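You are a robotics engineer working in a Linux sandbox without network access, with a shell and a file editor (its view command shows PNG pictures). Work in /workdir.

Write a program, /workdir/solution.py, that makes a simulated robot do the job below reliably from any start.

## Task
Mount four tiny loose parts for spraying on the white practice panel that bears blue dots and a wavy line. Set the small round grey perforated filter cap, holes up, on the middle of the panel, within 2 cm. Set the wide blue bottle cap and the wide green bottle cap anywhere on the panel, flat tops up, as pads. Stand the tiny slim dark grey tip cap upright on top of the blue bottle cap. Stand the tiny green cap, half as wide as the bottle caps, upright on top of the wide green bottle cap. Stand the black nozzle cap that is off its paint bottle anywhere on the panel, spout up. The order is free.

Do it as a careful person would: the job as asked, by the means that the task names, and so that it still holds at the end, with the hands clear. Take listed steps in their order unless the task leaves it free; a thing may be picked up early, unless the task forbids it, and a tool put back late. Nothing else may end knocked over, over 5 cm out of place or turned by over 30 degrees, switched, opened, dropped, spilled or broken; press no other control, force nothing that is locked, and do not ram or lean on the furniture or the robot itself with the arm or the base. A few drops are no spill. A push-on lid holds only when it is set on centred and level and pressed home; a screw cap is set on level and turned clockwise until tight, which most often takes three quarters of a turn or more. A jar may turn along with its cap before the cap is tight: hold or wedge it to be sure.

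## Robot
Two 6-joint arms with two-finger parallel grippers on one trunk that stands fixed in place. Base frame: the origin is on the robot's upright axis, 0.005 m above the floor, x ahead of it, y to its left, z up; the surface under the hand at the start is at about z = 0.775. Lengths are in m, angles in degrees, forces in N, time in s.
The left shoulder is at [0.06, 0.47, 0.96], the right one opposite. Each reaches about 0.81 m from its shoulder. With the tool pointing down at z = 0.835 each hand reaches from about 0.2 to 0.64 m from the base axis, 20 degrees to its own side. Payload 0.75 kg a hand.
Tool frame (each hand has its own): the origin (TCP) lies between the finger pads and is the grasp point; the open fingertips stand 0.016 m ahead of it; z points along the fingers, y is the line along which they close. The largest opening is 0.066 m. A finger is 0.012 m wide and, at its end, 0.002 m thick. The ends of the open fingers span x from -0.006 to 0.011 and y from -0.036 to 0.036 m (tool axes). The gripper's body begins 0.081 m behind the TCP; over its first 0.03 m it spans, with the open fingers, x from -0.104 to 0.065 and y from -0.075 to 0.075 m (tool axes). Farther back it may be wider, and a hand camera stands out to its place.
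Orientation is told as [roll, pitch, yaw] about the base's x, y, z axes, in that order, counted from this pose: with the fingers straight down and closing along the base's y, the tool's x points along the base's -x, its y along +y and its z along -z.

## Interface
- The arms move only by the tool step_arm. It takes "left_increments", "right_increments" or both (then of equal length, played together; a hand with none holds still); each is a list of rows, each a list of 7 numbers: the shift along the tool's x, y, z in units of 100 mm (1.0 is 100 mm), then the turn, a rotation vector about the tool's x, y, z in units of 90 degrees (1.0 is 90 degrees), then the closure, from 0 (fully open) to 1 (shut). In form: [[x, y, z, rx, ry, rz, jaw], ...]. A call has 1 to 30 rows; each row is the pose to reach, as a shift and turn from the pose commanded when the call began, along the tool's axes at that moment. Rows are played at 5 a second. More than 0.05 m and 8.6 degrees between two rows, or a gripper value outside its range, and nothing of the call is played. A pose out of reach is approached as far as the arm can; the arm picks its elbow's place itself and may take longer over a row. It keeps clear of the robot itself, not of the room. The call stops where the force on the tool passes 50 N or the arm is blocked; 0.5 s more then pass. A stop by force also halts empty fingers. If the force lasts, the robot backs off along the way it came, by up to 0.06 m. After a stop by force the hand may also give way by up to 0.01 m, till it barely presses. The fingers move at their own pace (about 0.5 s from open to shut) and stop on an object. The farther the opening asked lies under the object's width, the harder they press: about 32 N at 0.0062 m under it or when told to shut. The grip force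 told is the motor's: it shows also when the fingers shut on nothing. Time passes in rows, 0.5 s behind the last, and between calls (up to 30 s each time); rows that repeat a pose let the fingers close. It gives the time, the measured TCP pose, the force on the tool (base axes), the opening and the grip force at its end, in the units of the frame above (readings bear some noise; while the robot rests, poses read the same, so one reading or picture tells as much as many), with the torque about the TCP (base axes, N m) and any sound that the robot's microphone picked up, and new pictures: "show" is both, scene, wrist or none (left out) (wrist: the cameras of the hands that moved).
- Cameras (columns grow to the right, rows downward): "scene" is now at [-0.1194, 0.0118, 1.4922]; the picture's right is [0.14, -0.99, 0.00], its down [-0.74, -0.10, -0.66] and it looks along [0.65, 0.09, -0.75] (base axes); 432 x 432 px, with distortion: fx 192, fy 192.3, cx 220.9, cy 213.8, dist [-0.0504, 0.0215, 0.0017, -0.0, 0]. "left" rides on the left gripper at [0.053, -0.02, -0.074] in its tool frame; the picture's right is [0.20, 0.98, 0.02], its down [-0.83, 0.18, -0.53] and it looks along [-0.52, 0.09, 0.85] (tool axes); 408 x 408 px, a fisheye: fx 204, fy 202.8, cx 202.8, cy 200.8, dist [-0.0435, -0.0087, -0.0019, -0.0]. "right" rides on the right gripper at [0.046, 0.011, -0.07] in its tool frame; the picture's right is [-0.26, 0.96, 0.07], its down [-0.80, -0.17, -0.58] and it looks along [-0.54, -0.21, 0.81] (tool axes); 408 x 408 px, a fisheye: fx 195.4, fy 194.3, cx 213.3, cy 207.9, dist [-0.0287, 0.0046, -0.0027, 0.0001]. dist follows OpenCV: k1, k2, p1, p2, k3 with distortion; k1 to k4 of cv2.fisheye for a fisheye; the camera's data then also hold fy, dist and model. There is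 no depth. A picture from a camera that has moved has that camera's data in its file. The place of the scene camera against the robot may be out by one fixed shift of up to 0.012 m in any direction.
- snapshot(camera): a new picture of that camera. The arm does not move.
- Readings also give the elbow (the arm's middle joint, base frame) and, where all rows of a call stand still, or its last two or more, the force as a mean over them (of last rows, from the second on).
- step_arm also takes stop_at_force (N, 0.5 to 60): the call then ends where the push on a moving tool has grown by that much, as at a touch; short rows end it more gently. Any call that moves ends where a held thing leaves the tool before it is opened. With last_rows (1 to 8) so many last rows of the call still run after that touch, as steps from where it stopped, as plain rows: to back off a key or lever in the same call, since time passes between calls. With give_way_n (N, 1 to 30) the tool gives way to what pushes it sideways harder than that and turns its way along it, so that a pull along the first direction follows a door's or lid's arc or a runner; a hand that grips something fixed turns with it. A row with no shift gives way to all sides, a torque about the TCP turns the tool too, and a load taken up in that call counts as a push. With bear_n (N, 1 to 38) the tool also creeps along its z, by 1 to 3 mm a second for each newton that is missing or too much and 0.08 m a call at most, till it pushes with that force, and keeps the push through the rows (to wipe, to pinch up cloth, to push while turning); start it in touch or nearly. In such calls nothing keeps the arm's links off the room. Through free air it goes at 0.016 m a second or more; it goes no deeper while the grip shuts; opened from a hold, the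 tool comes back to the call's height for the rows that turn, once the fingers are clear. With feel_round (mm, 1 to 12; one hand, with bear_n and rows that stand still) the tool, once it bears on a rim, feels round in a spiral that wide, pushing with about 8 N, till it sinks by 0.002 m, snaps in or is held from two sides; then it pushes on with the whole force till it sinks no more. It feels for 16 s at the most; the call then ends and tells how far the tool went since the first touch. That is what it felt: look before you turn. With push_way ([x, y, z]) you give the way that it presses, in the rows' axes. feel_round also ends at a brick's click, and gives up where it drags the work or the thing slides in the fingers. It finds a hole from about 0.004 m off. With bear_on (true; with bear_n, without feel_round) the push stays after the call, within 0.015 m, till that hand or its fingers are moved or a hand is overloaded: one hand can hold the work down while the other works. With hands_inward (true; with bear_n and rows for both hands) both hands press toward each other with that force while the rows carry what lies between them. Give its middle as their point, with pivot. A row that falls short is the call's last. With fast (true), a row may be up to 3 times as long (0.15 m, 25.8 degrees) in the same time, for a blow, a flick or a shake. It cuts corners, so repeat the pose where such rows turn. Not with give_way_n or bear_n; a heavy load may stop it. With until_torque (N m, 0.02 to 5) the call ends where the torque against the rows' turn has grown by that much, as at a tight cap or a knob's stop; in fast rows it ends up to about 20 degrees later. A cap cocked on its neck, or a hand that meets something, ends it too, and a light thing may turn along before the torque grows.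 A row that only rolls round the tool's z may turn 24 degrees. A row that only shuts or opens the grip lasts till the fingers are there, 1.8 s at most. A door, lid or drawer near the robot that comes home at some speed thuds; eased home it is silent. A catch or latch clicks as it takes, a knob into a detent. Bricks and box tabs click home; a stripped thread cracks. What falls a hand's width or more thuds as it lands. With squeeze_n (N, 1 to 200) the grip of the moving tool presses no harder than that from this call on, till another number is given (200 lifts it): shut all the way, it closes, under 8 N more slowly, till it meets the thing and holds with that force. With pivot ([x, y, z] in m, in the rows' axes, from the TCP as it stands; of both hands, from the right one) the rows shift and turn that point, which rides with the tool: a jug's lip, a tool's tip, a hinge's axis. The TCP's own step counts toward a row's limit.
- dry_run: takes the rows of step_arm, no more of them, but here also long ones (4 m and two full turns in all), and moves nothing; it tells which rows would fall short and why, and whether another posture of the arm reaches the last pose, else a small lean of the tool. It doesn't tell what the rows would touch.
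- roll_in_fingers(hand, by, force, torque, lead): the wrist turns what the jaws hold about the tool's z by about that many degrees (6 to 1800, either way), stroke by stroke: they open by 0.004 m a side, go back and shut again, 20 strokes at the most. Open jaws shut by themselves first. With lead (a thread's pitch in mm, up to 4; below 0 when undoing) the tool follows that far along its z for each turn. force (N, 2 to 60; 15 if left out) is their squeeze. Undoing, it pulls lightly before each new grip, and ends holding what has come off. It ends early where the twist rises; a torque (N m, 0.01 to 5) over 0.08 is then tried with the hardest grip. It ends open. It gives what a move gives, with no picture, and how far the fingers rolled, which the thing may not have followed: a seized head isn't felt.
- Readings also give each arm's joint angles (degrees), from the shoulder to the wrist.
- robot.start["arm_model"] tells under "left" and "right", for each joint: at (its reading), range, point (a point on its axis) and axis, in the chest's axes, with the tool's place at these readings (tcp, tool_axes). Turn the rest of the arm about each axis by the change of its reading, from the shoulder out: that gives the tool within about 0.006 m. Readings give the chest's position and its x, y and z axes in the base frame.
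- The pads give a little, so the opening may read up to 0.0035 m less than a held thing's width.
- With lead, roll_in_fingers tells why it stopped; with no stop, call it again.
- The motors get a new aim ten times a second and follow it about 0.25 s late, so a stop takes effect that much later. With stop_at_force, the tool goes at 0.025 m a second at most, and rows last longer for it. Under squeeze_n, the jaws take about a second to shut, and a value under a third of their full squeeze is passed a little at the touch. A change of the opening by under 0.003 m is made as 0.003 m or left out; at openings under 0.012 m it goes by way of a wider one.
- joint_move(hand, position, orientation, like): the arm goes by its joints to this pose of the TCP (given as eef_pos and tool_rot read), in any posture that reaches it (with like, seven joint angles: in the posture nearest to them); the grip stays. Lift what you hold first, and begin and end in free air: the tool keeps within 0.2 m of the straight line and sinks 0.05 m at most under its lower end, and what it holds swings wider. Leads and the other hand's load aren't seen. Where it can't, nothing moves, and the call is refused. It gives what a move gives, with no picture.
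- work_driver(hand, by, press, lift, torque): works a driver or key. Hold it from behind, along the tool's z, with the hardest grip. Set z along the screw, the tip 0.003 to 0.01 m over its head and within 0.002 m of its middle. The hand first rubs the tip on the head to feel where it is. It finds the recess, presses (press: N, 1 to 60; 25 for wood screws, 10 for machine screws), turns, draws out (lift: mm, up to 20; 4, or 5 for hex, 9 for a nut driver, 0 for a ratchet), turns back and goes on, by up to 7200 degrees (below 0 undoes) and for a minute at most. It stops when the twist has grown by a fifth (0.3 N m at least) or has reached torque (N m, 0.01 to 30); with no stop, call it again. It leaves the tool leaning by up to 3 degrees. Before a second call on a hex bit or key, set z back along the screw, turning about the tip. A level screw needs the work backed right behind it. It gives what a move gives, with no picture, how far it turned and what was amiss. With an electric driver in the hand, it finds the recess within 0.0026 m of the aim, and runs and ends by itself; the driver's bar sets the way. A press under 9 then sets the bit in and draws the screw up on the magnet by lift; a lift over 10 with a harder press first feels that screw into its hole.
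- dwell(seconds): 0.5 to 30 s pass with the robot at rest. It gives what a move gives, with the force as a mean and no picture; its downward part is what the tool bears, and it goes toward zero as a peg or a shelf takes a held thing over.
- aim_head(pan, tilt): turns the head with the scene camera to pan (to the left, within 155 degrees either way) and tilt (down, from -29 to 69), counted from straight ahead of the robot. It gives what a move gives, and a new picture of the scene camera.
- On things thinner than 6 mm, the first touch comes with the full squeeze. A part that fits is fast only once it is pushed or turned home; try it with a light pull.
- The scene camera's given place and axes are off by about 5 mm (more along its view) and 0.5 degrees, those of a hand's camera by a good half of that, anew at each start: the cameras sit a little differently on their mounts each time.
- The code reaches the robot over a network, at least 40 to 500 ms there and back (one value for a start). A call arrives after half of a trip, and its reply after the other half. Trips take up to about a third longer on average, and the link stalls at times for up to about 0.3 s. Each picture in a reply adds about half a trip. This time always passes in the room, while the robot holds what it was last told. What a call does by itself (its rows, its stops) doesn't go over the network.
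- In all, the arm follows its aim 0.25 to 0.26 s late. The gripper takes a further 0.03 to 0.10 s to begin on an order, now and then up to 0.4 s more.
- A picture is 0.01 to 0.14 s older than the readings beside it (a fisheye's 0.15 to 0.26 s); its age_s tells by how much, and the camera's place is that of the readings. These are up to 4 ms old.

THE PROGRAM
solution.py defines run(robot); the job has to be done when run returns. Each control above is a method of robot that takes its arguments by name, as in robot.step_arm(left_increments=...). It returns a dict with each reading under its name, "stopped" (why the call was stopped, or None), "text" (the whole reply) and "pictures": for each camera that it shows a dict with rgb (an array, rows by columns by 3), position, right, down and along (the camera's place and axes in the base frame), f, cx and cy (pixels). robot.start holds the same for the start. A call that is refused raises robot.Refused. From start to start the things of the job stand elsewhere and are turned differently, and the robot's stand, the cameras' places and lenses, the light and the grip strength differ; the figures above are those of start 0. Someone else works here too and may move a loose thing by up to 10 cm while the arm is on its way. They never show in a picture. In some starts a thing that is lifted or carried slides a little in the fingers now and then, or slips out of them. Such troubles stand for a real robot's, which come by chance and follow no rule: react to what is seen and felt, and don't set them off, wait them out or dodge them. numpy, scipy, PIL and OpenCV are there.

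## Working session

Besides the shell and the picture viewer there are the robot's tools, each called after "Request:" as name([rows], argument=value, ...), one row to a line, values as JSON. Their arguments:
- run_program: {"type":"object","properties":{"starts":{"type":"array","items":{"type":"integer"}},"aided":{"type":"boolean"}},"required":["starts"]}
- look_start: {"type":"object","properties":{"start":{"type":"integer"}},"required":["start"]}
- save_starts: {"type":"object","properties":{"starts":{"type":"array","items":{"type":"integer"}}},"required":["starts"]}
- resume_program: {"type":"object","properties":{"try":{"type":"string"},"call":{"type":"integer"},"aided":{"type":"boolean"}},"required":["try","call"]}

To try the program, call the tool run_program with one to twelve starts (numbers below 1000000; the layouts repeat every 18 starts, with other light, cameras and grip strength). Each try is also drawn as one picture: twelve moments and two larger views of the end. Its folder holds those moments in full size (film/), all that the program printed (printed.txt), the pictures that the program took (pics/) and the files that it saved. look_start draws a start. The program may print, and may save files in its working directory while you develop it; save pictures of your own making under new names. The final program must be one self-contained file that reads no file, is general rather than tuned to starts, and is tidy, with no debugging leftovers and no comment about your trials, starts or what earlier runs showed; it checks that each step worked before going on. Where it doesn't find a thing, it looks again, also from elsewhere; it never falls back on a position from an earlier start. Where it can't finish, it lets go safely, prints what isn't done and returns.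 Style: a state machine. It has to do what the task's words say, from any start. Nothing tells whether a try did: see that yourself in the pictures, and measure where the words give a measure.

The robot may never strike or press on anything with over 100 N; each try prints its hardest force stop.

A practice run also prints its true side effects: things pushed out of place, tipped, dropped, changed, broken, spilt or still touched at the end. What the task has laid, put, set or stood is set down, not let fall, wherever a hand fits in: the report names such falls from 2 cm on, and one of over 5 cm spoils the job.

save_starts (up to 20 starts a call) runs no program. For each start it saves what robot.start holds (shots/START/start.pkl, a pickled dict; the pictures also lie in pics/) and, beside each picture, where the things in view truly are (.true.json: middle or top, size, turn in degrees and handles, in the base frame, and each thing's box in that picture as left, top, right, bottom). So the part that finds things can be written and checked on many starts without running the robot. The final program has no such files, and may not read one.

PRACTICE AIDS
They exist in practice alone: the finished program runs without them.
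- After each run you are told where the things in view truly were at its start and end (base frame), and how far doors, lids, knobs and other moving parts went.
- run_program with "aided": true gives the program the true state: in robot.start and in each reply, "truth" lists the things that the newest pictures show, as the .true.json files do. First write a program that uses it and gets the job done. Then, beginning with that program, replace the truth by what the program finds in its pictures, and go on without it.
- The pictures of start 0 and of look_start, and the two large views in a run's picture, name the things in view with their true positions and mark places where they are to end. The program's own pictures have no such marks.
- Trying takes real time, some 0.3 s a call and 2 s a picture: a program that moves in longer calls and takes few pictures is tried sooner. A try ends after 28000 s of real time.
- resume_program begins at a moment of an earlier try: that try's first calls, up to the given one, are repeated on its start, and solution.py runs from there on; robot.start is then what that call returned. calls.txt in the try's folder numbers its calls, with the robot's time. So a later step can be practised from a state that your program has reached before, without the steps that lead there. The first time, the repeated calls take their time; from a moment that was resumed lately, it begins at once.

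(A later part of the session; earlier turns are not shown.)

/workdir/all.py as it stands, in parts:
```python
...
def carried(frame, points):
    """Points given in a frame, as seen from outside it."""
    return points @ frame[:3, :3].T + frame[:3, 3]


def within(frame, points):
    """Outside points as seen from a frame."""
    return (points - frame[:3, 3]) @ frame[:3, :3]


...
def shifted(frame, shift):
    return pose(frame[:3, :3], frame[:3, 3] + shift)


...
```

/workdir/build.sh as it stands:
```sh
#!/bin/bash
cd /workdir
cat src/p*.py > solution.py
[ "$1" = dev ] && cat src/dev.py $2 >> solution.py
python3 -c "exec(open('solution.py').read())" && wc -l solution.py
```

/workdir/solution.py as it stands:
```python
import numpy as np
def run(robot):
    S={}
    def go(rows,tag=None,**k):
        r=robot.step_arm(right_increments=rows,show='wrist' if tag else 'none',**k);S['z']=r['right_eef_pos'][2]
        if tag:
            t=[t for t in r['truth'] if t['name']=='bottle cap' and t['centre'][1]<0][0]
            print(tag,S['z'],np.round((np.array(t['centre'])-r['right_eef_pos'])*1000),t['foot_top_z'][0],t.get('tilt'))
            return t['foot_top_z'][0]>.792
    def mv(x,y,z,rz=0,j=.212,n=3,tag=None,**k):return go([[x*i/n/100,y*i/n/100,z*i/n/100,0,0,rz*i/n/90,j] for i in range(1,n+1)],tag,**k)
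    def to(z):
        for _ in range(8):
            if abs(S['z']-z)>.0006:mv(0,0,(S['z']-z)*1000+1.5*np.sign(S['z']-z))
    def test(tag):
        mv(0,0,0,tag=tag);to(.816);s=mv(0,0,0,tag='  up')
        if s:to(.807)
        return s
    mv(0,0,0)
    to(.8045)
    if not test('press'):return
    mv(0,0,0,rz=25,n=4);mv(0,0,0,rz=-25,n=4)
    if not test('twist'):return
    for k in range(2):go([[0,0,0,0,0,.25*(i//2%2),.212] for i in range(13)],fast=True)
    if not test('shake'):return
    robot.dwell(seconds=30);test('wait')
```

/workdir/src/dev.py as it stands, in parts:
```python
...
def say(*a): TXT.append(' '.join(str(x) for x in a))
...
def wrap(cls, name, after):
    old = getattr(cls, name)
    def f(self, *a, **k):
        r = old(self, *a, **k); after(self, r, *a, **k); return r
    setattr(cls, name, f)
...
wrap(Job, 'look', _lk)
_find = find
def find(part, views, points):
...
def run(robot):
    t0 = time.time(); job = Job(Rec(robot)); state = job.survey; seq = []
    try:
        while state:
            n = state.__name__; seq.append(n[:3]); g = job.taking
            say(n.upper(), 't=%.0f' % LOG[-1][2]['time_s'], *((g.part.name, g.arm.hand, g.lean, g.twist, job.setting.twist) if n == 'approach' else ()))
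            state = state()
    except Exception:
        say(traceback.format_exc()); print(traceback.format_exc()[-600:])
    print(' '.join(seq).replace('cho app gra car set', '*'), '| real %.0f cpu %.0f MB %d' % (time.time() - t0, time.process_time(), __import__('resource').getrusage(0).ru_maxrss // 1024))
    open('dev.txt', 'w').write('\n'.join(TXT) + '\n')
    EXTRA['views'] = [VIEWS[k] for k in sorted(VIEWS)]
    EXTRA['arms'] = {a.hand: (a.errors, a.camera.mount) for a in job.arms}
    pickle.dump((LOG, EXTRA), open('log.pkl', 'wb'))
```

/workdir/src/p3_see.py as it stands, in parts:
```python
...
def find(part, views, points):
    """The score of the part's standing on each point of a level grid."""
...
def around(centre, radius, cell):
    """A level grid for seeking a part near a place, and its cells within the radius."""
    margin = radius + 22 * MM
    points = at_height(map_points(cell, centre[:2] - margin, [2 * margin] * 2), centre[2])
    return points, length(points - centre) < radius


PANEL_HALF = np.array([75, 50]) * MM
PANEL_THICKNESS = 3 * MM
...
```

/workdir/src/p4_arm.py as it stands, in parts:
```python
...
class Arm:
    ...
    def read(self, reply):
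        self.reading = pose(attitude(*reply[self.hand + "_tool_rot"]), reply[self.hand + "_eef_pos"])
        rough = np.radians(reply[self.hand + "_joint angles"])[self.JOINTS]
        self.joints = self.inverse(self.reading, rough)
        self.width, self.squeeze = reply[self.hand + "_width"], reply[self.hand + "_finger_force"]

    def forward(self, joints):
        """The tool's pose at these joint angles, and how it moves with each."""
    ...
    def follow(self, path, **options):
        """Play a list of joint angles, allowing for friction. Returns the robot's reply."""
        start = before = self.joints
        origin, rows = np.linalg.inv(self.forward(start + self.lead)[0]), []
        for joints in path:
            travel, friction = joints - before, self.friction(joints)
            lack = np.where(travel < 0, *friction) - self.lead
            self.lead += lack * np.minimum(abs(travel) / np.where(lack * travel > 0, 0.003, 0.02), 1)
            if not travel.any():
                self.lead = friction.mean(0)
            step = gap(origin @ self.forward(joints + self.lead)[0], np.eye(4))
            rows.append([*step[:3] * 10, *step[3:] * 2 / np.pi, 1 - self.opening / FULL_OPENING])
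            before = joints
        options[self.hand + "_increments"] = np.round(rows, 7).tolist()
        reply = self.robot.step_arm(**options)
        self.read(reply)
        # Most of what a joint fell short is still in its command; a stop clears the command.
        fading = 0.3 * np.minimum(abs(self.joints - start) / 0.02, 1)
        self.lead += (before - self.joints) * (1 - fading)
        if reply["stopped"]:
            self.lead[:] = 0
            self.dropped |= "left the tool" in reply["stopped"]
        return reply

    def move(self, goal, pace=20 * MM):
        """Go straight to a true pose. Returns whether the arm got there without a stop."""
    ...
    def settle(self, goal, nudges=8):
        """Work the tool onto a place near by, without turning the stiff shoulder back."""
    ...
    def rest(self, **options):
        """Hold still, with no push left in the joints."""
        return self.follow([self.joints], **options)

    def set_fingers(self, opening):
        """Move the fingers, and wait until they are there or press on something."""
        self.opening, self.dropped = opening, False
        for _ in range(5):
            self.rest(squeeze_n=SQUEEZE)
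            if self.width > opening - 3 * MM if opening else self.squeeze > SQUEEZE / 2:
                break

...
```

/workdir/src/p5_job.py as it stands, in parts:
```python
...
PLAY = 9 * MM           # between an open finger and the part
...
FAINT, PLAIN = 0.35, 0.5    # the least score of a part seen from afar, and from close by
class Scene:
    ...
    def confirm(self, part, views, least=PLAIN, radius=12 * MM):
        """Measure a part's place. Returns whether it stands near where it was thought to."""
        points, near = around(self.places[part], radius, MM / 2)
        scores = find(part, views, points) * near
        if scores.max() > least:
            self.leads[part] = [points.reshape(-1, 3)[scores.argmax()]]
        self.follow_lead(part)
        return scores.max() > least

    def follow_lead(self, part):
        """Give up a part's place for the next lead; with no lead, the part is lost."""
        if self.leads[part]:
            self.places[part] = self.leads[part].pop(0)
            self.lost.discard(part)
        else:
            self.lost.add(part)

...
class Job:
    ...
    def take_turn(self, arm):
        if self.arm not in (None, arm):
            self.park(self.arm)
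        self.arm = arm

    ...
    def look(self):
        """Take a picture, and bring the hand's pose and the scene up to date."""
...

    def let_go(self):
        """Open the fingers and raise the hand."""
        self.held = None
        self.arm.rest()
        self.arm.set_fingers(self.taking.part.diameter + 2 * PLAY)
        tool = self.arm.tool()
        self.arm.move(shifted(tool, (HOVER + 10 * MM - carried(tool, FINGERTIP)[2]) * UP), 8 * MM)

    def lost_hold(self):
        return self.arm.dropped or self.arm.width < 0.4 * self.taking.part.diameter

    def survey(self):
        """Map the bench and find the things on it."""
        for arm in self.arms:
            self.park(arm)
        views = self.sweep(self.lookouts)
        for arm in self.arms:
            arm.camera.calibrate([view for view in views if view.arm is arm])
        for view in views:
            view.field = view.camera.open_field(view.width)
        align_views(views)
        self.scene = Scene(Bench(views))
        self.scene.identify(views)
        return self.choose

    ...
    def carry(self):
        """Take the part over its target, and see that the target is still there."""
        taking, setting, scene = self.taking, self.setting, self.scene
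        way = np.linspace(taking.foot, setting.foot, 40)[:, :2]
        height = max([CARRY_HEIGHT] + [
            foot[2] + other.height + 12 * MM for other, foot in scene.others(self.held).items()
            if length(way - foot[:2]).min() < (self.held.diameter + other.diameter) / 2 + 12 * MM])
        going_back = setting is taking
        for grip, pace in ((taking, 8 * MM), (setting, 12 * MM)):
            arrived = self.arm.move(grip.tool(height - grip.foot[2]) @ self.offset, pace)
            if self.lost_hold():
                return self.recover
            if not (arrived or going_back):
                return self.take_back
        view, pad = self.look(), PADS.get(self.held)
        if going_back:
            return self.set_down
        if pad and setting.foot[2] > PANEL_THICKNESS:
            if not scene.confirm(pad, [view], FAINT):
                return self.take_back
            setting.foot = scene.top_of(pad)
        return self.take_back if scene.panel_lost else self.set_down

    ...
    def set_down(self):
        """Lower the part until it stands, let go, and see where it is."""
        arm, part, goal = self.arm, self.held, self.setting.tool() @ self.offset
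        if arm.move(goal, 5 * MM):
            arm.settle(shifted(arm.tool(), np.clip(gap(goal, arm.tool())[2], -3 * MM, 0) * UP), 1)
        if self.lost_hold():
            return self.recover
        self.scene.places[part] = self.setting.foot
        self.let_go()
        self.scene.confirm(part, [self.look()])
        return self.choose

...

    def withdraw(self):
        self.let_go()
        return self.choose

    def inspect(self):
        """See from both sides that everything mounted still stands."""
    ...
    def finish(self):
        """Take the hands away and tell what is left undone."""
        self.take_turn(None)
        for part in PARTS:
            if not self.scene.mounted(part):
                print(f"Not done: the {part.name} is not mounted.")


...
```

```bash
cd /workdir && python3 - <<'E'
def sub(f,a,b):
    s=open(f).read();assert s.count(a)==1,(f,a);open(f,'w').write(s.replace(a,b))
sub('src/p3_see.py','''PANEL_HALF = np''','''def best_near(part, views, centre, radius):
    """The best score of the part's standing near a place, and where that is."""
    points, near = around(centre, radius, MM / 2)
    scores = find(part, views, points) * near
    return scores.max(), points.reshape(-1, 3)[scores.argmax()]


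PANEL_HALF = np''')
sub('src/p5_job.py','''        points, near = around(self.places[part], radius, MM / 2)
        scores = find(part, views, points) * near
        if scores.max() > least:
            self.leads[part] = [points.reshape(-1, 3)[scores.argmax()]]
        self.follow_lead(part)
        return scores.max() > least
''','''        score, foot = best_near(part, views, self.places[part], radius)
        if score > least:
            self.leads[part] = [foot]
        self.follow_lead(part)
        return score > least
''')
sub('src/p5_job.py','''    def let_go(self):
        """Open the fingers and raise the hand."""
        self.held = None
        self.arm.rest()
        self.arm.set_fingers(self.taking.part.diameter + 2 * PLAY)
        tool = self.arm.tool()
''','''    def let_go(self):
        self.held = None
        self.arm.rest()
        self.arm.set_fingers(self.taking.part.diameter + 2 * PLAY)

    def raise_hand(self):
        tool = self.arm.tool()
''')
sub('src/p5_job.py','''    def survey(self):
''','''    def clinging(self):
        """Whether the part that was let go hangs on one of the open fingers."""
        grip, view = self.setting, self.look()
        as_held = within(grip.tool() @ self.offset, grip.foot)
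        hanging = max(best_near(grip.part, [view], carried(view.tool, as_held + [0, y, 0]), 4 * MM)[0]
                      for y in (-PLAY, PLAY))
        return hanging > max(PLAIN, best_near(grip.part, [view], grip.foot, 5 * MM)[0])

    def survey(self):
''')
sub('src/p5_job.py','''        """Lower the part until it stands, let go, and see where it is."""
        arm, part, goal = self.arm, self.held, self.setting.tool() @ self.offset
''','''        """Lower the part until it stands."""
        arm, goal = self.arm, self.setting.tool() @ self.offset
''')
sub('src/p5_job.py','''        if self.lost_hold():
            return self.recover
        self.scene.places[part] = self.setting.foot
        self.let_go()
        self.scene.confirm(part, [self.look()])
        return self.choose
''','''        return self.recover if self.lost_hold() else self.release

    def release(self):
        """Let go, and see that the part stays; one that clings is pushed off by its support."""
        arm, part = self.arm, self.held
        self.let_go()
        above, below = (shifted(arm.tool(), z * UP) for z in (15 * MM, -4 * MM))
        for _ in range(3):
            arm.move(above, 8 * MM)
            if not self.clinging():
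                break
            if arm.move(below, 3 * MM):
                arm.settle(below, 4)
        self.raise_hand()
        self.scene.places[part] = self.setting.foot
        self.scene.confirm(part, [self.look()])
        return self.choose
''')
sub('src/p5_job.py','''        self.let_go()
        self.scene.confirm(part, [self.look()], radius''','''        self.let_go()
        self.raise_hand()
        self.scene.confirm(part, [self.look()], radius''')
sub('src/p5_job.py','''    def withdraw(self):
        self.let_go()
''','''    def withdraw(self):
        """Give up this attempt."""
        self.let_go()
        self.raise_hand()
''')
sub('src/p5_job.py','''        self.take_turn(None)
''','''        self.take_turn(None)
        if self.scene.panel_lost:
            print("The practice panel was not found.")
''')
sub('src/p4_arm.py','''        start = before = self.joints
        origin, rows = np.linalg.inv(self.forward(start + self.lead)[0]), []
        for joints in path:
            travel, friction = joints - before, self.friction(joints)
            lack = np.where(travel < 0, *friction) - self.lead
            self.lead += lack * np.minimum(abs(travel) / np.where(lack * travel > 0, 0.003, 0.02), 1)
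            if not travel.any():
                self.lead = friction.mean(0)
            step = gap(origin @ self.forward(joints + self.lead)[0], np.eye(4))
''','''        start, before, lead = self.joints, self.joints, self.lead
        origin, rows = np.linalg.inv(self.forward(start + lead)[0]), []
        for joints in path:
            travel, friction = joints - before, self.friction(joints)
            lack = np.where(travel < 0, *friction) - lead
            share = np.minimum(abs(travel) / np.where(lack * travel > 0, 0.003, 0.02), 1)
            lead = lead + share * lack if travel.any() else friction.mean(0)
            step = gap(origin @ self.forward(joints + lead)[0], np.eye(4))
''')
sub('src/p4_arm.py','''        reply = self.robot.step_arm(**options)
''','''        try:
            reply = self.robot.step_arm(**options)
        except self.robot.Refused as refusal:
            return {"stopped": f"refused: {refusal}"}
''')
sub('src/p4_arm.py','self.lead += (before - self.joints) * (1 - fading)','self.lead = lead + (before - self.joints) * (1 - fading)')
sub('src/dev.py',"'cho app gra car set'","'cho app gra car set rel'")
sub('src/dev.py',"_find = find","wrap(Job, 'clinging', lambda j, r: r and (say('   CLING'), print('CLING', j.taking.part.name)))\nwrap(Arm, 'follow', lambda a, r, *p, **k: len(r) == 1 and (say('   REFUSED', r), print(r)))\n_find = find")
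E
./build.sh dev
```

```text
1183 solution.py
```

Request:
run_program(starts=[15,11,36,60,61,62,63,64,65,66,67,68], aided=true)

```text
start 15: the program ran to its end; ended at 362 s after 201 calls; force stops 0; side effects: none; picture: runs/018_start15/film.png
truly, at the start (base frame, m): filter cap middle [0.411, -0.218, 0.791], turned -172.0 degrees; practice panel middle [0.43, -0.067, 0.788], turned 160.0 degrees; bottle cap middle [0.504, -0.166, 0.794], turned -74.0 degrees; bottle cap middle [0.475, 0.224, 0.794], turned -55.0 degrees; small tip cap middle [0.343, -0.287, 0.796], turned 32.0 degrees; spare green cap middle [0.271, 0.098, 0.793], turned 30.0 degrees; nozzle cap middle [0.407, 0.214, 0.803], turned -62.0 degrees; used cotton swab middle [0.622, 0.176, 0.788], turned -81.0 degrees; air hose middle [0.655, 0.068, 0.795]; airbrush needle stop middle [0.629, -0.317, 0.792], turned to 0.0 degrees (shut 0.0, open 360.0); mixing cup middle [0.61, 0.414, 0.807], turned -101.0 degrees
truly, at the end (base frame, m): filter cap middle [0.432, -0.067, 0.794], turned -160.0 degrees; practice panel middle [0.43, -0.067, 0.788], turned 160.0 degrees; bottle cap middle [0.374, -0.076, 0.797], turned -57.0 degrees; bottle cap middle [0.392, -0.026, 0.797], turned -95.0 degrees; small tip cap middle [0.376, -0.075, 0.815], turned 51.0 degrees; nozzle cap middle [0.467, -0.109, 0.806], turned -112.0 degrees; kitchen roll middle [0.415, 0.565, 0.898], turned -8.0 degrees; measuring jug middle [0.565, 0.57, 0.844], turned -10.0 degrees; airbrush needle stop middle [0.629, -0.317, 0.792], turned to 0.0 degrees (shut 0.0, open 360.0); airbrush middle [0.629, -0.382, 0.795], turned -79.0 degrees; water bottle middle [0.512, 0.702, 0.885], turned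 47.0 degrees
truly, parts that move: airbrush needle stop turns from 0 (shut) to 360 (open) degrees: 0 at the start, 0 to 0 on the way, 0 at the end; airbrush air button slides from 0 (shut) to 2 (open) mm: -0 at the start, -0 to -0 on the way, -0 at the end; paint mixer shaft turns from 0 (shut) to 360 (open) degrees: 0 at the start, 0 to 0 on the way, 0 at the end
sur * * * * * * * cho ins fin | real 695 cpu 91 MB 344

start 11: the program ran to its end; ended at 335 s after 180 calls; force stops 0; side effects: none; picture: runs/018_start11/film.png
truly, at the start (base frame, m): filter cap middle [0.506, -0.171, 0.785], turned -102.0 degrees; practice panel middle [0.43, 0.038, 0.782], turned 33.0 degrees; bottle cap middle [0.535, -0.216, 0.789], turned -101.0 degrees; bottle cap middle [0.513, 0.17, 0.789], turned -56.0 degrees; small tip cap middle [0.372, -0.279, 0.791], turned -28.0 degrees; spare green cap middle [0.361, 0.203, 0.787], turned 141.0 degrees; nozzle cap middle [0.43, 0.172, 0.797], turned -130.0 degrees; airbrush needle stop middle [0.647, -0.372, 0.786], turned to 0.0 degrees (shut 0.0, open 360.0); airbrush middle [0.644, -0.438, 0.789], turned -81.0 degrees
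truly, at the end (base frame, m): filter cap middle [0.431, 0.04, 0.788], turned -51.0 degrees; practice panel middle [0.429, 0.038, 0.782], turned 33.0 degrees; bottle cap middle [0.401, -0.009, 0.792], turned -75.0 degrees; bottle cap middle [0.374, 0.033, 0.792], turned -77.0 degrees; small tip cap middle [0.401, -0.01, 0.81], turned -6.0 degrees; spare green cap middle [0.374, 0.032, 0.806], turned 128.0 degrees; nozzle cap middle [0.458, 0.086, 0.8], turned -150.0 degrees; kitchen roll middle [0.484, 0.515, 0.896], turned -12.0 degrees; airbrush needle stop middle [0.647, -0.372, 0.786], turned to 0.0 degrees (shut 0.0, open 360.0); mixing cup middle [0.651, 0.37, 0.801], turned -120.0 degrees; airbrush middle [0.644, -0.438, 0.789], turned -81.0 degrees; water bottle middle [0.566, 0.681, 0.88], turned 139.0 degrees
truly, parts that move: airbrush needle stop turns from 0 (shut) to 360 (open) degrees: 0 at the start, 0 to 0 on the way, 0 at the end; airbrush air button slides from 0 (shut) to 2 (open) mm: -0 at the start, -0 to -0 on the way, -0 at the end; paint mixer shaft turns from 0 (shut) to 360 (open) degrees: 0 at the start, 0 to 0 on the way, 0 at the end
sur * * * * * * cho ins fin | real 667 cpu 86 MB 345

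start 36: the program ran to its end; ended at 327 s after 185 calls; force stops 0; side effects: none; picture: runs/018_start36/film.png
truly, at the start (base frame, m): filter cap middle [0.402, -0.083, 0.779], turned -165.0 degrees; practice panel middle [0.39, 0.03, 0.777], turned 138.0 degrees; bottle cap middle [0.509, -0.178, 0.783], turned -94.0 degrees; bottle cap middle [0.53, 0.223, 0.783], turned -105.0 degrees; small tip cap middle [0.464, -0.204, 0.785], turned -40.0 degrees; spare green cap middle [0.403, 0.286, 0.782], turned 101.0 degrees; nozzle cap middle [0.465, 0.215, 0.792], turned -88.0 degrees; mixing cup middle [0.656, 0.346, 0.795], turned -53.0 degrees; measuring jug middle [0.673, 0.448, 0.833], turned -127.0 degrees
truly, at the end (base frame, m): filter cap middle [0.393, 0.033, 0.782], turned -157.0 degrees; practice panel middle [0.39, 0.03, 0.777], turned 138.0 degrees; bottle cap middle [0.41, -0.022, 0.786], turned -75.0 degrees; bottle cap middle [0.369, 0.084, 0.786], turned -129.0 degrees; small tip cap middle [0.411, -0.022, 0.804], turned -22.0 degrees; spare green cap middle [0.37, 0.082, 0.801], turned 78.0 degrees; nozzle cap middle [0.335, 0.048, 0.795], turned -157.0 degrees; airbrush needle stop middle [0.606, -0.35, 0.781], turned to 0.0 degrees (shut 0.0, open 360.0); airbrush middle [0.597, -0.415, 0.784], turned -87.0 degrees; mixing cup middle [0.656, 0.346, 0.795], turned -53.0 degrees; measuring jug middle [0.673, 0.448, 0.833], turned -127.0 degrees; kitchen roll middle [0.656, 0.608, 0.9], turned 137.0 degrees
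truly, parts that move: airbrush needle stop turns from 0 (shut) to 360 (open) degrees: 0 at the start, 0 to 0 on the way, 0 at the end; paint mixer shaft turns from 0 (shut) to 360 (open) degrees: 0 at the start, 0 to 0 on the way, 0 at the end; airbrush air button slides from 0 (shut) to 2 (open) mm: -0 at the start, -0 to -0 on the way, -0 at the end
sur * * * * * * cho ins fin | real 666 cpu 92 MB 350

start 60: the program ran to its end; ended at 383 s after 208 calls; force stops 0; side effects: none; picture: runs/018_start60/film.png
truly, at the start (base frame, m): filter cap middle [0.501, -0.261, 0.776], turned 55.0 degrees; practice panel middle [0.444, 0.044, 0.773], turned -35.0 degrees; bottle cap middle [0.539, -0.171, 0.779], turned -113.0 degrees; bottle cap middle [0.544, 0.216, 0.779], turned -107.0 degrees; small tip cap middle [0.444, -0.143, 0.781], turned -136.0 degrees; spare green cap middle [0.477, 0.31, 0.778], turned 131.0 degrees; nozzle cap middle [0.472, 0.216, 0.788], turned -143.0 degrees; used cotton swab middle [0.687, 0.158, 0.773], turned -86.0 degrees; air hose middle [0.697, 0.054, 0.78]; airbrush needle stop middle [0.654, -0.333, 0.777], turned to 0.0 degrees (shut 0.0, open 360.0); kitchen roll middle [0.527, 0.566, 0.884], turned -174.0 degrees
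truly, at the end (base frame, m): filter cap middle [0.446, 0.043, 0.779], turned 113.0 degrees; practice panel middle [0.445, 0.043, 0.773], turned -35.0 degrees; bottle cap middle [0.388, 0.052, 0.782], turned -88.0 degrees; bottle cap middle [0.419, 0.092, 0.782], turned -171.0 degrees; small tip cap middle [0.389, 0.052, 0.8], turned -118.0 degrees; spare green cap middle [0.42, 0.094, 0.797], turned 107.0 degrees; nozzle cap middle [0.497, 0.034, 0.791], turned -157.0 degrees; kitchen roll middle [0.527, 0.566, 0.884], turned -174.0 degrees; airbrush needle stop middle [0.654, -0.333, 0.777], turned to 0.0 degrees (shut 0.0, open 360.0); airbrush middle [0.648, -0.398, 0.78], turned -83.0 degrees
truly, parts that move: airbrush needle stop turns from 0 (shut) to 360 (open) degrees: 0 at the start, 0 to 0 on the way, 0 at the end; airbrush air button slides from 0 (shut) to 2 (open) mm: -0 at the start, -0 to -0 on the way, -0 at the end; paint mixer shaft turns from 0 (shut) to 360 (open) degrees: 0 at the start, 0 to 0 on the way, 0 at the end
sur * * * * * cho app wit cho sea * cho ins fin | real 745 cpu 105 MB 347

start 61: the program ran to its end; ended at 367 s after 180 calls; force stops 0; side effects: none; picture: runs/018_start61/film.png
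truly, at the start (base frame, m): filter cap middle [0.491, -0.319, 0.782], turned -3.0 degrees; practice panel middle [0.416, -0.016, 0.779], turned -27.0 degrees; bottle cap middle [0.55, -0.181, 0.785], turned -109.0 degrees; bottle cap middle [0.562, 0.195, 0.785], turned -110.0 degrees; spare green cap middle [0.42, 0.137, 0.784], turned 116.0 degrees; nozzle cap middle [0.498, 0.203, 0.794], turned -133.0 degrees; kitchen roll middle [0.544, 0.444, 0.884], turned -96.0 degrees; used cotton swab middle [0.7, 0.13, 0.779], turned -88.0 degrees
truly, at the end (base frame, m): filter cap middle [0.417, -0.016, 0.785], turned 29.0 degrees; practice panel middle [0.416, -0.016, 0.779], turned -27.0 degrees; bottle cap middle [0.361, -0.016, 0.788], turned -83.0 degrees; bottle cap middle [0.384, 0.029, 0.788], turned -165.0 degrees; small tip cap middle [0.363, -0.014, 0.806], turned 55.0 degrees; spare green cap middle [0.386, 0.027, 0.803], turned 105.0 degrees; nozzle cap middle [0.471, -0.016, 0.797], turned -151.0 degrees; kitchen roll middle [0.544, 0.444, 0.884], turned -96.0 degrees; airbrush needle stop middle [0.649, -0.36, 0.783], turned to 0.0 degrees (shut 0.0, open 360.0); airbrush middle [0.641, -0.425, 0.786], turned -85.0 degrees; mixing cup middle [0.674, 0.356, 0.798], turned -43.0 degrees
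truly, parts that move: airbrush needle stop turns from 0 (shut) to 360 (open) degrees: 0 at the start, 0 to 0 on the way, 0 at the end; airbrush air button slides from 0 (shut) to 2 (open) mm: -0 at the start, -0 to -0 on the way, -0 at the end
sur * * * * * * cho ins fin | real 678 cpu 87 MB 351

start 62: the program ran to its end; ended at 408 s after 181 calls; force stops 0; side effects: none; picture: runs/018_start62/film.png
truly, at the start (base frame, m): filter cap middle [0.497, -0.104, 0.781], turned -71.0 degrees; practice panel middle [0.401, 0.076, 0.778], turned -43.0 degrees; bottle cap middle [0.506, -0.181, 0.785], turned -108.0 degrees; bottle cap middle [0.524, 0.21, 0.785], turned -139.0 degrees; small tip cap middle [0.395, -0.079, 0.787], turned 55.0 degrees; spare green cap middle [0.378, 0.282, 0.783], turned 84.0 degrees; nozzle cap middle [0.464, 0.209, 0.793], turned -68.0 degrees; air hose middle [0.655, 0.037, 0.785]; used cotton swab middle [0.665, 0.135, 0.778], turned -89.0 degrees
truly, at the end (base frame, m): filter cap middle [0.401, 0.076, 0.784], turned -53.0 degrees; practice panel middle [0.401, 0.076, 0.778], turned -43.0 degrees; bottle cap middle [0.424, 0.026, 0.788], turned -87.0 degrees; bottle cap middle [0.382, 0.128, 0.788], turned -157.0 degrees; small tip cap middle [0.424, 0.028, 0.806], turned 60.0 degrees; nozzle cap middle [0.347, 0.09, 0.796], turned -133.0 degrees; airbrush needle stop middle [0.606, -0.354, 0.782], turned to 0.0 degrees (shut 0.0, open 360.0); airbrush middle [0.597, -0.419, 0.785], turned -86.0 degrees
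truly, parts that move: airbrush needle stop turns from 0 (shut) to 360 (open) degrees: 0 at the start, 0 to 0 on the way, 0 at the end; paint mixer shaft turns from 0 (shut) to 360 (open) degrees: 0 at the start, 0 to 0 on the way, 0 at the end; airbrush air button slides from 0 (shut) to 2 (open) mm: -0 at the start, -0 to -0 on the way, -0 at the end
sur * * * * * * cho ins fin | real 667 cpu 91 MB 350

start 63: the program ran to its end; ended at 608 s after 265 calls; force stops 0; side effects: none; picture: runs/018_start63/film.png
truly, at the start (base frame, m): filter cap middle [0.411, -0.241, 0.79], turned 137.0 degrees; practice panel middle [0.332, -0.094, 0.787], turned 127.0 degrees; bottle cap middle [0.492, -0.244, 0.794], turned -60.0 degrees; bottle cap middle [0.524, 0.149, 0.794], turned -82.0 degrees; small tip cap middle [0.269, -0.245, 0.796], turned -42.0 degrees; spare green cap middle [0.411, 0.064, 0.792], turned -106.0 degrees; nozzle cap middle [0.461, 0.152, 0.802], turned -103.0 degrees; airbrush needle stop middle [0.587, -0.417, 0.792], turned to 0.0 degrees (shut 0.0, open 360.0); airbrush middle [0.576, -0.481, 0.795], turned -88.0 degrees; used cotton swab middle [0.661, 0.07, 0.788], turned -90.0 degrees; nozzle cap middle [0.716, -0.471, 0.926], turned -94.0 degrees; air hose middle [0.692, -0.028, 0.795]; detail brush middle [0.652, -0.499, 0.789], turned 165.0 degrees; round squeeze bottle middle [0.716, -0.471, 0.85], turned -94.0 degrees; paper towel middle [0.756, -0.254, 0.788], its own corners [[0.73, -0.136, 0.791], [0.668, -0.335, 0.792], [0.782, -0.371, 0.791], [0.843, -0.174, 0.796]], 100% lying open; cleaning pot lid middle [0.653, -0.594, 0.843], turned -70.0 degrees
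truly, at the end (base frame, m): filter cap middle [0.332, -0.094, 0.793], turned 158.0 degrees; practice panel middle [0.332, -0.094, 0.787], turned 127.0 degrees; bottle cap middle [0.345, -0.147, 0.797], turned -39.0 degrees; bottle cap middle [0.323, -0.039, 0.797], turned -111.0 degrees; small tip cap middle [0.345, -0.148, 0.815], turned -41.0 degrees; spare green cap middle [0.325, -0.038, 0.811], turned -109.0 degrees; nozzle cap middle [0.282, -0.069, 0.805], turned -177.0 degrees; kitchen roll middle [0.564, 0.498, 0.897], turned 63.0 degrees; airbrush needle stop middle [0.587, -0.417, 0.792], turned to 0.0 degrees (shut 0.0, open 360.0); airbrush middle [0.576, -0.481, 0.795], turned -88.0 degrees; detail brush middle [0.652, -0.499, 0.789], turned 165.0 degrees; nozzle cap middle [0.716, -0.471, 0.926], turned -94.0 degrees
truly, parts that move: airbrush needle stop turns from 0 (shut) to 360 (open) degrees: 0 at the start, 0 to 0 on the way, 0 at the end; paint mixer shaft turns from 0 (shut) to 360 (open) degrees: 0 at the start, 0 to 0 on the way, 0 at the end; airbrush paint lever turns from 0 (shut) to 22 (open) degrees: -0 at the start, -0 to -0 on the way, -0 at the end; airbrush air button slides from 0 (shut) to 2 (open) mm: -0 at the start, -0 to -0 on the way, -0 at the end
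sur * * * cho app wit cho sea * * * cho ins cho sea cho ins fin | real 883 cpu 126 MB 351

start 64: the program ran to its end; ended at 411 s after 202 calls; force stops 0; side effects: none; picture: runs/018_start64/film.png
truly, at the start (base frame, m): filter cap middle [0.464, -0.279, 0.786], turned 136.0 degrees; practice panel middle [0.443, 0.029, 0.783], turned 24.0 degrees; bottle cap middle [0.506, -0.212, 0.79], turned -84.0 degrees; bottle cap middle [0.513, 0.171, 0.79], turned -76.0 degrees; small tip cap middle [0.4, -0.312, 0.792], turned 87.0 degrees; spare green cap middle [0.321, 0.038, 0.788], turned 43.0 degrees; nozzle cap middle [0.436, 0.163, 0.798], turned -127.0 degrees; airbrush needle stop middle [0.601, -0.391, 0.788], turned to 0.0 degrees (shut 0.0, open 360.0); airbrush middle [0.593, -0.455, 0.791], turned -86.0 degrees; used cotton swab middle [0.657, 0.099, 0.784], turned -88.0 degrees; air hose middle [0.671, -0.004, 0.791]; nozzle cap middle [0.733, -0.439, 0.922], turned -92.0 degrees; paper towel middle [0.764, -0.221, 0.784], its own corners [[0.733, -0.105, 0.787], [0.679, -0.305, 0.788], [0.795, -0.337, 0.787], [0.849, -0.138, 0.792]], 100% lying open; detail brush middle [0.669, -0.47, 0.785], turned 167.0 degrees; round squeeze bottle middle [0.733, -0.439, 0.846], turned -92.0 degrees; mixing cup middle [0.63, 0.341, 0.802], turned -85.0 degrees
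truly, at the end (base frame, m): filter cap middle [0.445, 0.029, 0.789], turned 167.0 degrees; practice panel middle [0.443, 0.029, 0.783], turned 24.0 degrees; bottle cap middle [0.41, -0.014, 0.793], turned -61.0 degrees; bottle cap middle [0.389, 0.03, 0.793], turned -96.0 degrees; small tip cap middle [0.411, -0.013, 0.811], turned 115.0 degrees; spare green cap middle [0.39, 0.028, 0.807], turned 49.0 degrees; nozzle cap middle [0.479, 0.072, 0.801], turned -132.0 degrees; kitchen roll middle [0.508, 0.52, 0.9], turned 148.0 degrees; airbrush needle stop middle [0.601, -0.391, 0.788], turned to 0.0 degrees (shut 0.0, open 360.0); airbrush middle [0.593, -0.455, 0.791], turned -86.0 degrees; measuring jug middle [0.647, 0.459, 0.84], turned -65.0 degrees
truly, parts that move: airbrush needle stop turns from 0 (shut) to 360 (open) degrees: 0 at the start, 0 to 0 on the way, 0 at the end; airbrush air button slides from 0 (shut) to 2 (open) mm: -0 at the start, -0 to -0 on the way, -0 at the end; paint mixer shaft turns from 0 (shut) to 360 (open) degrees: 0 at the start, 0 to 0 on the way, 0 at the end
sur cho app wit cho sea * * * * * * cho ins fin | real 765 cpu 108 MB 347

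start 65: the program ran to its end; ended at 431 s after 237 calls; force stops 0; side effects: none; picture: runs/018_start65/film.png
truly, at the start (base frame, m): filter cap middle [0.506, -0.171, 0.785], turned -102.0 degrees; practice panel middle [0.43, 0.038, 0.782], turned 33.0 degrees; bottle cap middle [0.535, -0.216, 0.789], turned -101.0 degrees; bottle cap middle [0.513, 0.17, 0.789], turned -56.0 degrees; small tip cap middle [0.372, -0.279, 0.791], turned -28.0 degrees; spare green cap middle [0.361, 0.203, 0.787], turned 141.0 degrees; nozzle cap middle [0.43, 0.172, 0.797], turned -130.0 degrees; airbrush needle stop middle [0.647, -0.372, 0.786], turned to 0.0 degrees (shut 0.0, open 360.0); airbrush middle [0.644, -0.438, 0.789], turned -81.0 degrees
truly, at the end (base frame, m): filter cap middle [0.428, 0.039, 0.788], turned -63.0 degrees; practice panel middle [0.43, 0.039, 0.782], turned 33.0 degrees; bottle cap middle [0.403, -0.008, 0.792], turned -75.0 degrees; bottle cap middle [0.375, 0.03, 0.792], turned -77.0 degrees; small tip cap middle [0.405, -0.007, 0.81], turned -6.0 degrees; spare green cap middle [0.374, 0.029, 0.806], turned 128.0 degrees; nozzle cap middle [0.456, 0.085, 0.8], turned -136.0 degrees; kitchen roll middle [0.484, 0.515, 0.896], turned -12.0 degrees; airbrush needle stop middle [0.647, -0.372, 0.786], turned to 0.0 degrees (shut 0.0, open 360.0); mixing cup middle [0.651, 0.37, 0.801], turned -120.0 degrees; airbrush middle [0.644, -0.438, 0.789], turned -81.0 degrees; water bottle middle [0.566, 0.681, 0.88], turned 139.0 degrees
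truly, parts that move: airbrush needle stop turns from 0 (shut) to 360 (open) degrees: 0 at the start, 0 to 0 on the way, 0 at the end; airbrush air button slides from 0 (shut) to 2 (open) mm: -0 at the start, -0 to -0 on the way, -0 at the end; paint mixer shaft turns from 0 (shut) to 360 (open) degrees: 0 at the start, 0 to 0 on the way, 0 at the end
sur * * * * * * cho ins cho sea * cho ins fin | real 793 cpu 103 MB 349

start 66: the program ran to its end; ended at 379 s after 211 calls; force stops 0; side effects: none; picture: runs/018_start66/film.png
truly, at the start (base frame, m): filter cap middle [0.395, -0.115, 0.793], turned 50.0 degrees; practice panel middle [0.385, 0.036, 0.79], turned -111.0 degrees; bottle cap middle [0.515, -0.169, 0.797], turned -136.0 degrees; bottle cap middle [0.491, 0.218, 0.797], turned -57.0 degrees; small tip cap middle [0.352, -0.272, 0.799], turned -93.0 degrees; spare green cap middle [0.314, 0.197, 0.795], turned -163.0 degrees; nozzle cap middle [0.4, 0.229, 0.805], turned -61.0 degrees; kitchen roll middle [0.518, 0.493, 0.908], turned -177.0 degrees; airbrush needle stop middle [0.636, -0.316, 0.794], turned to 0.0 degrees (shut 0.0, open 360.0); used cotton swab middle [0.633, 0.177, 0.791], turned -81.0 degrees
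truly, at the end (base frame, m): filter cap middle [0.386, 0.037, 0.796], turned 55.0 degrees; practice panel middle [0.385, 0.036, 0.79], turned -111.0 degrees; bottle cap middle [0.345, -0.003, 0.8], turned -111.0 degrees; bottle cap middle [0.38, 0.092, 0.8], turned -77.0 degrees; small tip cap middle [0.345, -0.003, 0.818], turned -69.0 degrees; spare green cap middle [0.38, 0.092, 0.814], turned -166.0 degrees; nozzle cap middle [0.425, 0.075, 0.808], turned -73.0 degrees; kitchen roll middle [0.518, 0.493, 0.908], turned -177.0 degrees; airbrush needle stop middle [0.636, -0.316, 0.794], turned to 0.0 degrees (shut 0.0, open 360.0); airbrush middle [0.635, -0.381, 0.798], turned -79.0 degrees; measuring jug middle [0.668, 0.51, 0.847], turned -36.0 degrees
truly, parts that move: airbrush needle stop turns from 0 (shut) to 360 (open) degrees: 0 at the start, 0 to 0 on the way, 0 at the end; airbrush air button slides from 0 (shut) to 2 (open) mm: -0 at the start, -0 to -0 on the way, -0 at the end; paint mixer shaft turns from 0 (shut) to 360 (open) degrees: 0 at the start, 0 to 0 on the way, 0 at the end; airbrush paint lever turns from 0 (shut) to 22 (open) degrees: -0 at the start, -0 to -0 on the way, -0 at the end
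sur cho app wit cho sea * * * * * * cho ins fin | real 713 cpu 91 MB 350

start 67: the program ran to its end; ended at 315 s after 173 calls; force stops 0; side effects: none; picture: runs/018_start67/film.png
truly, at the start (base frame, m): filter cap middle [0.324, -0.228, 0.793], turned 92.0 degrees; practice panel middle [0.432, 0.078, 0.79], turned 1.0 degrees; bottle cap middle [0.498, -0.171, 0.797], turned -118.0 degrees; bottle cap middle [0.482, 0.206, 0.797], turned -101.0 degrees; small tip cap middle [0.327, -0.045, 0.799], turned -8.0 degrees; spare green cap middle [0.284, 0.314, 0.795], turned -17.0 degrees; nozzle cap middle [0.414, 0.201, 0.805], turned -139.0 degrees; used cotton swab middle [0.628, 0.146, 0.79], turned -84.0 degrees; mixing cup middle [0.601, 0.412, 0.809], turned -71.0 degrees; air hose middle [0.657, 0.051, 0.797]
truly, at the end (base frame, m): filter cap middle [0.432, 0.079, 0.796], turned 61.0 degrees; practice panel middle [0.432, 0.078, 0.79], turned 1.0 degrees; bottle cap middle [0.387, 0.053, 0.8], turned -95.0 degrees; bottle cap middle [0.381, 0.102, 0.8], turned -117.0 degrees; small tip cap middle [0.387, 0.052, 0.818], turned 2.0 degrees; spare green cap middle [0.38, 0.103, 0.814], turned -31.0 degrees; nozzle cap middle [0.481, 0.104, 0.808], turned -142.0 degrees; mixing cup middle [0.601, 0.412, 0.809], turned -71.0 degrees; airbrush needle stop middle [0.605, -0.346, 0.794], turned to 0.0 degrees (shut 0.0, open 360.0); airbrush middle [0.601, -0.411, 0.797], turned -82.0 degrees; measuring jug middle [0.618, 0.552, 0.847], turned -41.0 degrees
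truly, parts that move: airbrush needle stop turns from 0 (shut) to 360 (open) degrees: 0 at the start, 0 to 0 on the way, 0 at the end; paint mixer shaft turns from 0 (shut) to 360 (open) degrees: 0 at the start, 0 to 0 on the way, 0 at the end; airbrush air button slides from 0 (shut) to 2 (open) mm: -0 at the start, -0 to -0 on the way, -0 at the end; airbrush paint lever turns from 0 (shut) to 22 (open) degrees: -0 at the start, -0 to -0 on the way, -0 at the end
sur * * * * * * cho ins fin | real 640 cpu 79 MB 346

start 68: the program ran to its end; ended at 358 s after 182 calls; force stops 0; side effects: none; picture: runs/018_start68/film.png
truly, at the start (base frame, m): filter cap middle [0.338, -0.325, 0.783], turned 86.0 degrees; practice panel middle [0.337, 0.03, 0.78], turned -130.0 degrees; bottle cap middle [0.498, -0.206, 0.786], turned -72.0 degrees; bottle cap middle [0.504, 0.177, 0.786], turned -85.0 degrees; small tip cap middle [0.302, -0.113, 0.788], turned -94.0 degrees; spare green cap middle [0.358, 0.195, 0.785], turned -166.0 degrees; nozzle cap middle [0.432, 0.17, 0.795], turned -94.0 degrees; used cotton swab middle [0.65, 0.104, 0.78], turned -89.0 degrees; air hose middle [0.676, 0.004, 0.787]; mixing cup middle [0.672, 0.36, 0.799], turned -34.0 degrees; used paper wad middle [0.799, 0.225, 0.792]
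truly, at the end (base frame, m): filter cap middle [0.338, 0.03, 0.786], turned 119.0 degrees; practice panel middle [0.338, 0.03, 0.78], turned -130.0 degrees; bottle cap middle [0.324, -0.026, 0.789], turned -43.0 degrees; bottle cap middle [0.35, 0.084, 0.789], turned -105.0 degrees; small tip cap middle [0.326, -0.024, 0.807], turned -90.0 degrees; spare green cap middle [0.35, 0.085, 0.804], turned -176.0 degrees; nozzle cap middle [0.286, 0.007, 0.798], turned -119.0 degrees; kitchen roll middle [0.473, 0.637, 0.902], turned 82.0 degrees; airbrush needle stop middle [0.59, -0.384, 0.784], turned to 0.0 degrees (shut 0.0, open 360.0); airbrush middle [0.581, -0.449, 0.787], turned -86.0 degrees; measuring jug middle [0.665, 0.489, 0.836], turned -72.0 degrees; mixing cup middle [0.672, 0.36, 0.799], turned -34.0 degrees; detail brush middle [0.658, -0.464, 0.781], turned 167.0 degrees
truly, parts that move: airbrush needle stop turns from 0 (shut) to 360 (open) degrees: 0 at the start, 0 to 0 on the way, 0 at the end; airbrush paint lever turns from 0 (shut) to 22 (open) degrees: -0 at the start, -0 to -0 on the way, -0 at the end; airbrush air button slides from 0 (shut) to 2 (open) mm: -0 at the start, -0 to -0 on the way, -0 at the end; paint mixer shaft turns from 0 (shut) to 360 (open) degrees: 0 at the start, 0 to 0 on the way, 0 at the end
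sur * * * * * * cho ins fin | real 712 cpu 90 MB 353
```

```bash
cd /workdir; for s in 63 65; do echo == $s; sed -n '/^INSPECT/,$p' runs/018_start$s/dev.txt | grep -v "   mv" | cut -c1-200; done; for s in 15 62; do echo == $s; grep "| sm" runs/018_start$s/dev.txt | tail -1 | cut -c60-250; sed -n '/^INSPECT/,$p' runs/018_start$s/dev.txt | grep tiny; done; sed -i "s/re.findall(r'look (\\\\d+)',s)/re.findall(r'look (\\\\d+)',s)/" c9.py; python3 c9.py 018
```

```text
== 63
INSPECT t=461
   find filter cap 4 [328.  -94.5   3. ] 0.66 / 0.14
   find blue bottle cap 4 [ 341.6 -147.9    3. ] 0.80 / -0.02
   find green bottle cap 4 [318.4 -39.6   3. ] 0.50 / -0.12
   find tiny green cap 4 [319.9 -38.1  19. ] 0.33 / -0.13
   find nozzle cap 4 [277.7 -70.1   3. ] 1.09 / 0.19
   find tip cap 4 [ 340.6 -147.9   19. ] 1.01 / 0.17
CHOOSE t=476
SEARCH t=476
   find tiny green cap 20 [ 201. -411.    0.] 0.14 / 0.14
   find tiny green cap 20 [321. -38.   3.] 0.13 / 0.01
   find tiny green cap 20 [319.4 -37.6  19. ] 0.47 / -0.34
   find tiny green cap 20 [ 340.6 -144.9   19. ] -0.67 / -0.74
CHOOSE t=557
INSPECT t=557
   find filter cap 4 [328.  -94.5   3. ] 0.65 / 0.15
   find blue bottle cap 4 [ 341.6 -147.9    3. ] 0.80 / -0.06
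   find green bottle cap 4 [318.4 -39.6   3. ] 0.51 / -0.13
   find tiny green cap 4 [319.9 -38.1  19. ] 0.36 / -0.15
   find nozzle cap 4 [277.7 -70.1   3. ] 1.06 / 0.16
   find tip cap 4 [ 341.1 -147.9   19. ] 1.02 / 0.12
FINISH t=599
== 65
INSPECT t=309
   find filter cap 4 [465.  42.   3.] 0.50 / 0.19
   find blue bottle cap 4 [407.3 -12.7   3. ] 0.62 / -0.32
   find green bottle cap 4 [379.3  25.7   3. ] 0.82 / 0.14
   find tiny green cap 4 [378.3  25.2  19. ] 0.78 / -0.11
   find nozzle cap 4 [461.7  80.2   3. ] 1.10 / 0.21
   find tip cap 4 [408.8 -11.2  19. ] 0.76 / 0.07
CHOOSE t=325
SEARCH t=325
   find filter cap 10 [466.  41.   0.] 0.41 / 0.23
   find filter cap 10 [465.  42.   3.] 0.59 / 0.17
CHOOSE t=361
APPROACH t=361 filter cap left 10 -30 -45
   look 212 331 le [ 0.4 -0.3 -0.3] [-0.   0.1 -0.2] w 66.0 tips [466.5  42.6  62.2] | fi [460.  47.] foot 784.0 tilt 0
   find filter cap 1 [465.  42.   3.] 0.91 / 0.25
   look 214 133 le [-0.3  0.4 -1.3] [ 0.1  0.4 -0.2] w 42.2 tips [465.4  41.4  28.2] | fi [460.  47.] foot 784.0 tilt 0
   find filter cap 1 [465.  42.   3.] 0.97 / 0.28
GRASP t=386
   fingers 217 0.0 -> 23.1 5.8
CARRY t=390
   look 220 90 le [ 0.3 -0.2 -1.4] [-0.1  0.2 -0.2] w 23.1 tips [434.7  31.6  35.9] | fi [430.  36.] foot 815.0 tilt 0
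SET_DOWN t=394
RELEASE t=397
   fingers 223 42.0 -> 42.2 0.1
   look 225 54 le [ 0.7 -0.8 -0. ] [ 0.1  0.3 -0.2] w 42.2 tips [433.6  33.9  19.3] | fi [428.  39.] foot 784.0 tilt 0
   find filter cap 1 [430.1  47.6  18. ] 0.34 / 0.25
   find filter cap 1 [458.5  21.   18. ] 0.39 / 0.32
   find filter cap 1 [433.   34.5   3. ] 0.90 / 0.25
   look 227 223 le [ 0.9 -0.8 -0.2] [-0.   0.1 -0.2] w 42.2 tips [432.2  34.7  63.9] | fi [428.  39.] foot 784.0 tilt 0
   find filter cap 1 [433.   34.5   3. ] 0.89 / 0.26
CHOOSE t=404
INSPECT t=404
   find filter cap 4 [433.  35.   3.] 0.74 / 0.19
   find blue bottle cap 4 [407.3 -12.7   3. ] 0.64 / -0.33
   find green bottle cap 4 [379.3  25.7   3. ] 0.83 / 0.14
   find tiny green cap 4 [378.3  25.2  19. ] 0.75 / -0.13
   find nozzle cap 4 [461.7  80.2   3. ] 1.08 / 0.23
   find tip cap 4 [408.8 -11.2  19. ] 0.75 / 0.13
FINISH t=422
== 15
 tips [398.8 -25.2  63. ] | bo [392. -26.] foot 789.0 tilt 0 | sm [392. -27.] foot 805.0 tilt 0
   find tiny green cap 4 [399.7 -25.2  19. ] 0.49 / -0.04
== 62
 tips [380.4 127.8  62.5] | bo [382. 128.] foot 780.0 tilt 0 | sm [382. 128.] foot 796.0 tilt 0
   find tiny green cap 4 [381.5 126.7  19. ] 0.78 / -0.02
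start15  t=236 nozzle cap left 0 0 0 slide 2.1 tilt 0 errz 1.5 settles 2 drag [0. 0.] 23.4 5.6
start60  t=238 nozzle cap left 20 0 0 slide 2.1 tilt 1 errz 2.8 settles 2 drag [1. 0.] 23.8 5.9
start60  t=313 tip cap right 20 0 0 slide -2.1 tilt 0 errz -1.2 settles 1 drag [0. 0.] 7.6 13.7
start65  t=273 tip cap right 10 0 0 slide 2.9 tilt 0 errz 1.9 settles 2 drag [0. 0.] 7.3 21.7
start65  t=361 filter cap left 10 -30 -45 slide 3.6 tilt 0 errz 0.6 settles 1 drag [0. 0.] 23.1 5.8
start68  t=192 green bottle cap left 0 0 0 slide -3.0 tilt 0 errz 1.6 settles 2 drag [0. 0.] 32.7 4.8
```

```bash
cd /workdir && cat > hist.py <<'E'
import sys,pickle,numpy as np
L,X=pickle.load(open('runs/%s/log.pkl'%sys.argv[1],'rb'));last=None
for i,(n,k,r) in enumerate(L):
    for t in r.get('truth',[]):
        if t['name']==sys.argv[2] and t['centre'][2]<.9 and t['centre'][0]<.6:
            c=np.array(t['centre'])
            if last is None or np.abs(c-last).max()>.0025:print(i,r['time_s'],c,t.get('tilt'),'L',r['left_eef_pos'],'R',r['right_eef_pos']);last=c
E
python3 hist.py 018_start65 'filter cap'; grep -v "find\|rev" runs/018_start65/dev.txt | sed -n '/^APPROACH/,/^INSPECT/p' | grep "^[A-Z]" | head -40 | tr '\n' ';'; grep -n "mv" runs/018_start63/dev.txt | tail -7 | cut -c1-60
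```

```text
0 0.0 [ 0.506 -0.171  0.785] 0 L [0.2757, 0.0907, 1.0548] R [0.3647, -0.2038, 1.0359]
72 130.3 [ 0.506 -0.171  0.82 ] 0 L [0.2834, 0.3772, 1.0071] R [0.5033, -0.1716, 0.838]
73 134.9 [0.431 0.036 0.816] 0 L [0.2833, 0.3772, 1.0071] R [0.4307, 0.0355, 0.8376]
75 138.2 [0.43  0.038 0.788] 0 L [0.2833, 0.3772, 1.0071] R [0.4295, 0.0372, 0.8092]
175 303.8 [0.434 0.04  0.788] 0 L [0.272, 0.3809, 1.0059] R [0.4055, -0.0046, 0.8301]
176 305.0 [0.46  0.047 0.788] 0 L [0.272, 0.3809, 1.0059] R [0.4046, -0.0052, 0.8427]
218 391.8 [0.46  0.048 0.817] 0 L [0.4636, 0.0545, 0.8311] R [0.2813, -0.372, 1.0068]
219 393.6 [0.431 0.036 0.819] 0 L [0.4337, 0.0428, 0.8338] R [0.2813, -0.372, 1.0068]
221 396.9 [0.428 0.04  0.789] 0 L [0.4321, 0.0467, 0.8037] R [0.2813, -0.372, 1.0068]
APPROACH t=82 filter cap right 20 -30 0;GRASP t=120;CARRY t=128;SET_DOWN t=136;RELEASE t=138;CHOOSE t=145;APPROACH t=145 blue bottle cap right 10 0 0;GRASP t=154;CARRY t=158;SET_DOWN t=166;RELEASE t=169;CHOOSE t=176;APPROACH t=176 green bottle cap left 5 0 0;GRASP t=190;CARRY t=196;SET_DOWN t=203;RELEASE t=207;CHOOSE t=214;APPROACH t=214 tiny green cap left 0 0 0;GRASP t=221;CARRY t=227;SET_DOWN t=234;RELEASE t=237;CHOOSE t=243;APPROACH t=243 nozzle cap left 5 0 0;GRASP t=251;CARRY t=258;SET_DOWN t=263;RELEASE t=266;CHOOSE t=273;APPROACH t=273 tip cap right 10 0 0;GRASP t=286;CARRY t=291;SET_DOWN t=299;RELEASE t=302;CHOOSE t=309;INSPECT t=309;APPROACH t=361 filter cap left 10 -30 -45;GRASP t=386;CARRY t=390;278:   mv 254 l [470.  50. 115.] err [ 0.   1.7 -0.7] [-0.2 
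285:   mv 256 l [280. 380. 210.] err [ 0.7 -3.2 -1.4] [-0.2 
286:   mv 257 r [ 320. -170.  115.] err [ 0.  -1.9  0. ] [-0
287:   mv 259 r [240. -50. 115.] err [-1.3 -1.2  0.8] [ 0.1 
288:   mv 261 r [320. -50. 115.] err [-1.3  0.3 -0.7] [-0.  
289:   mv 263 r [400. -50. 115.] err [ 0.1  0.1 -2.7] [-0.2 
297:   mv 265 r [ 280. -380.  210.] err [1.3 1.8 0.2] [ 0.1 
```

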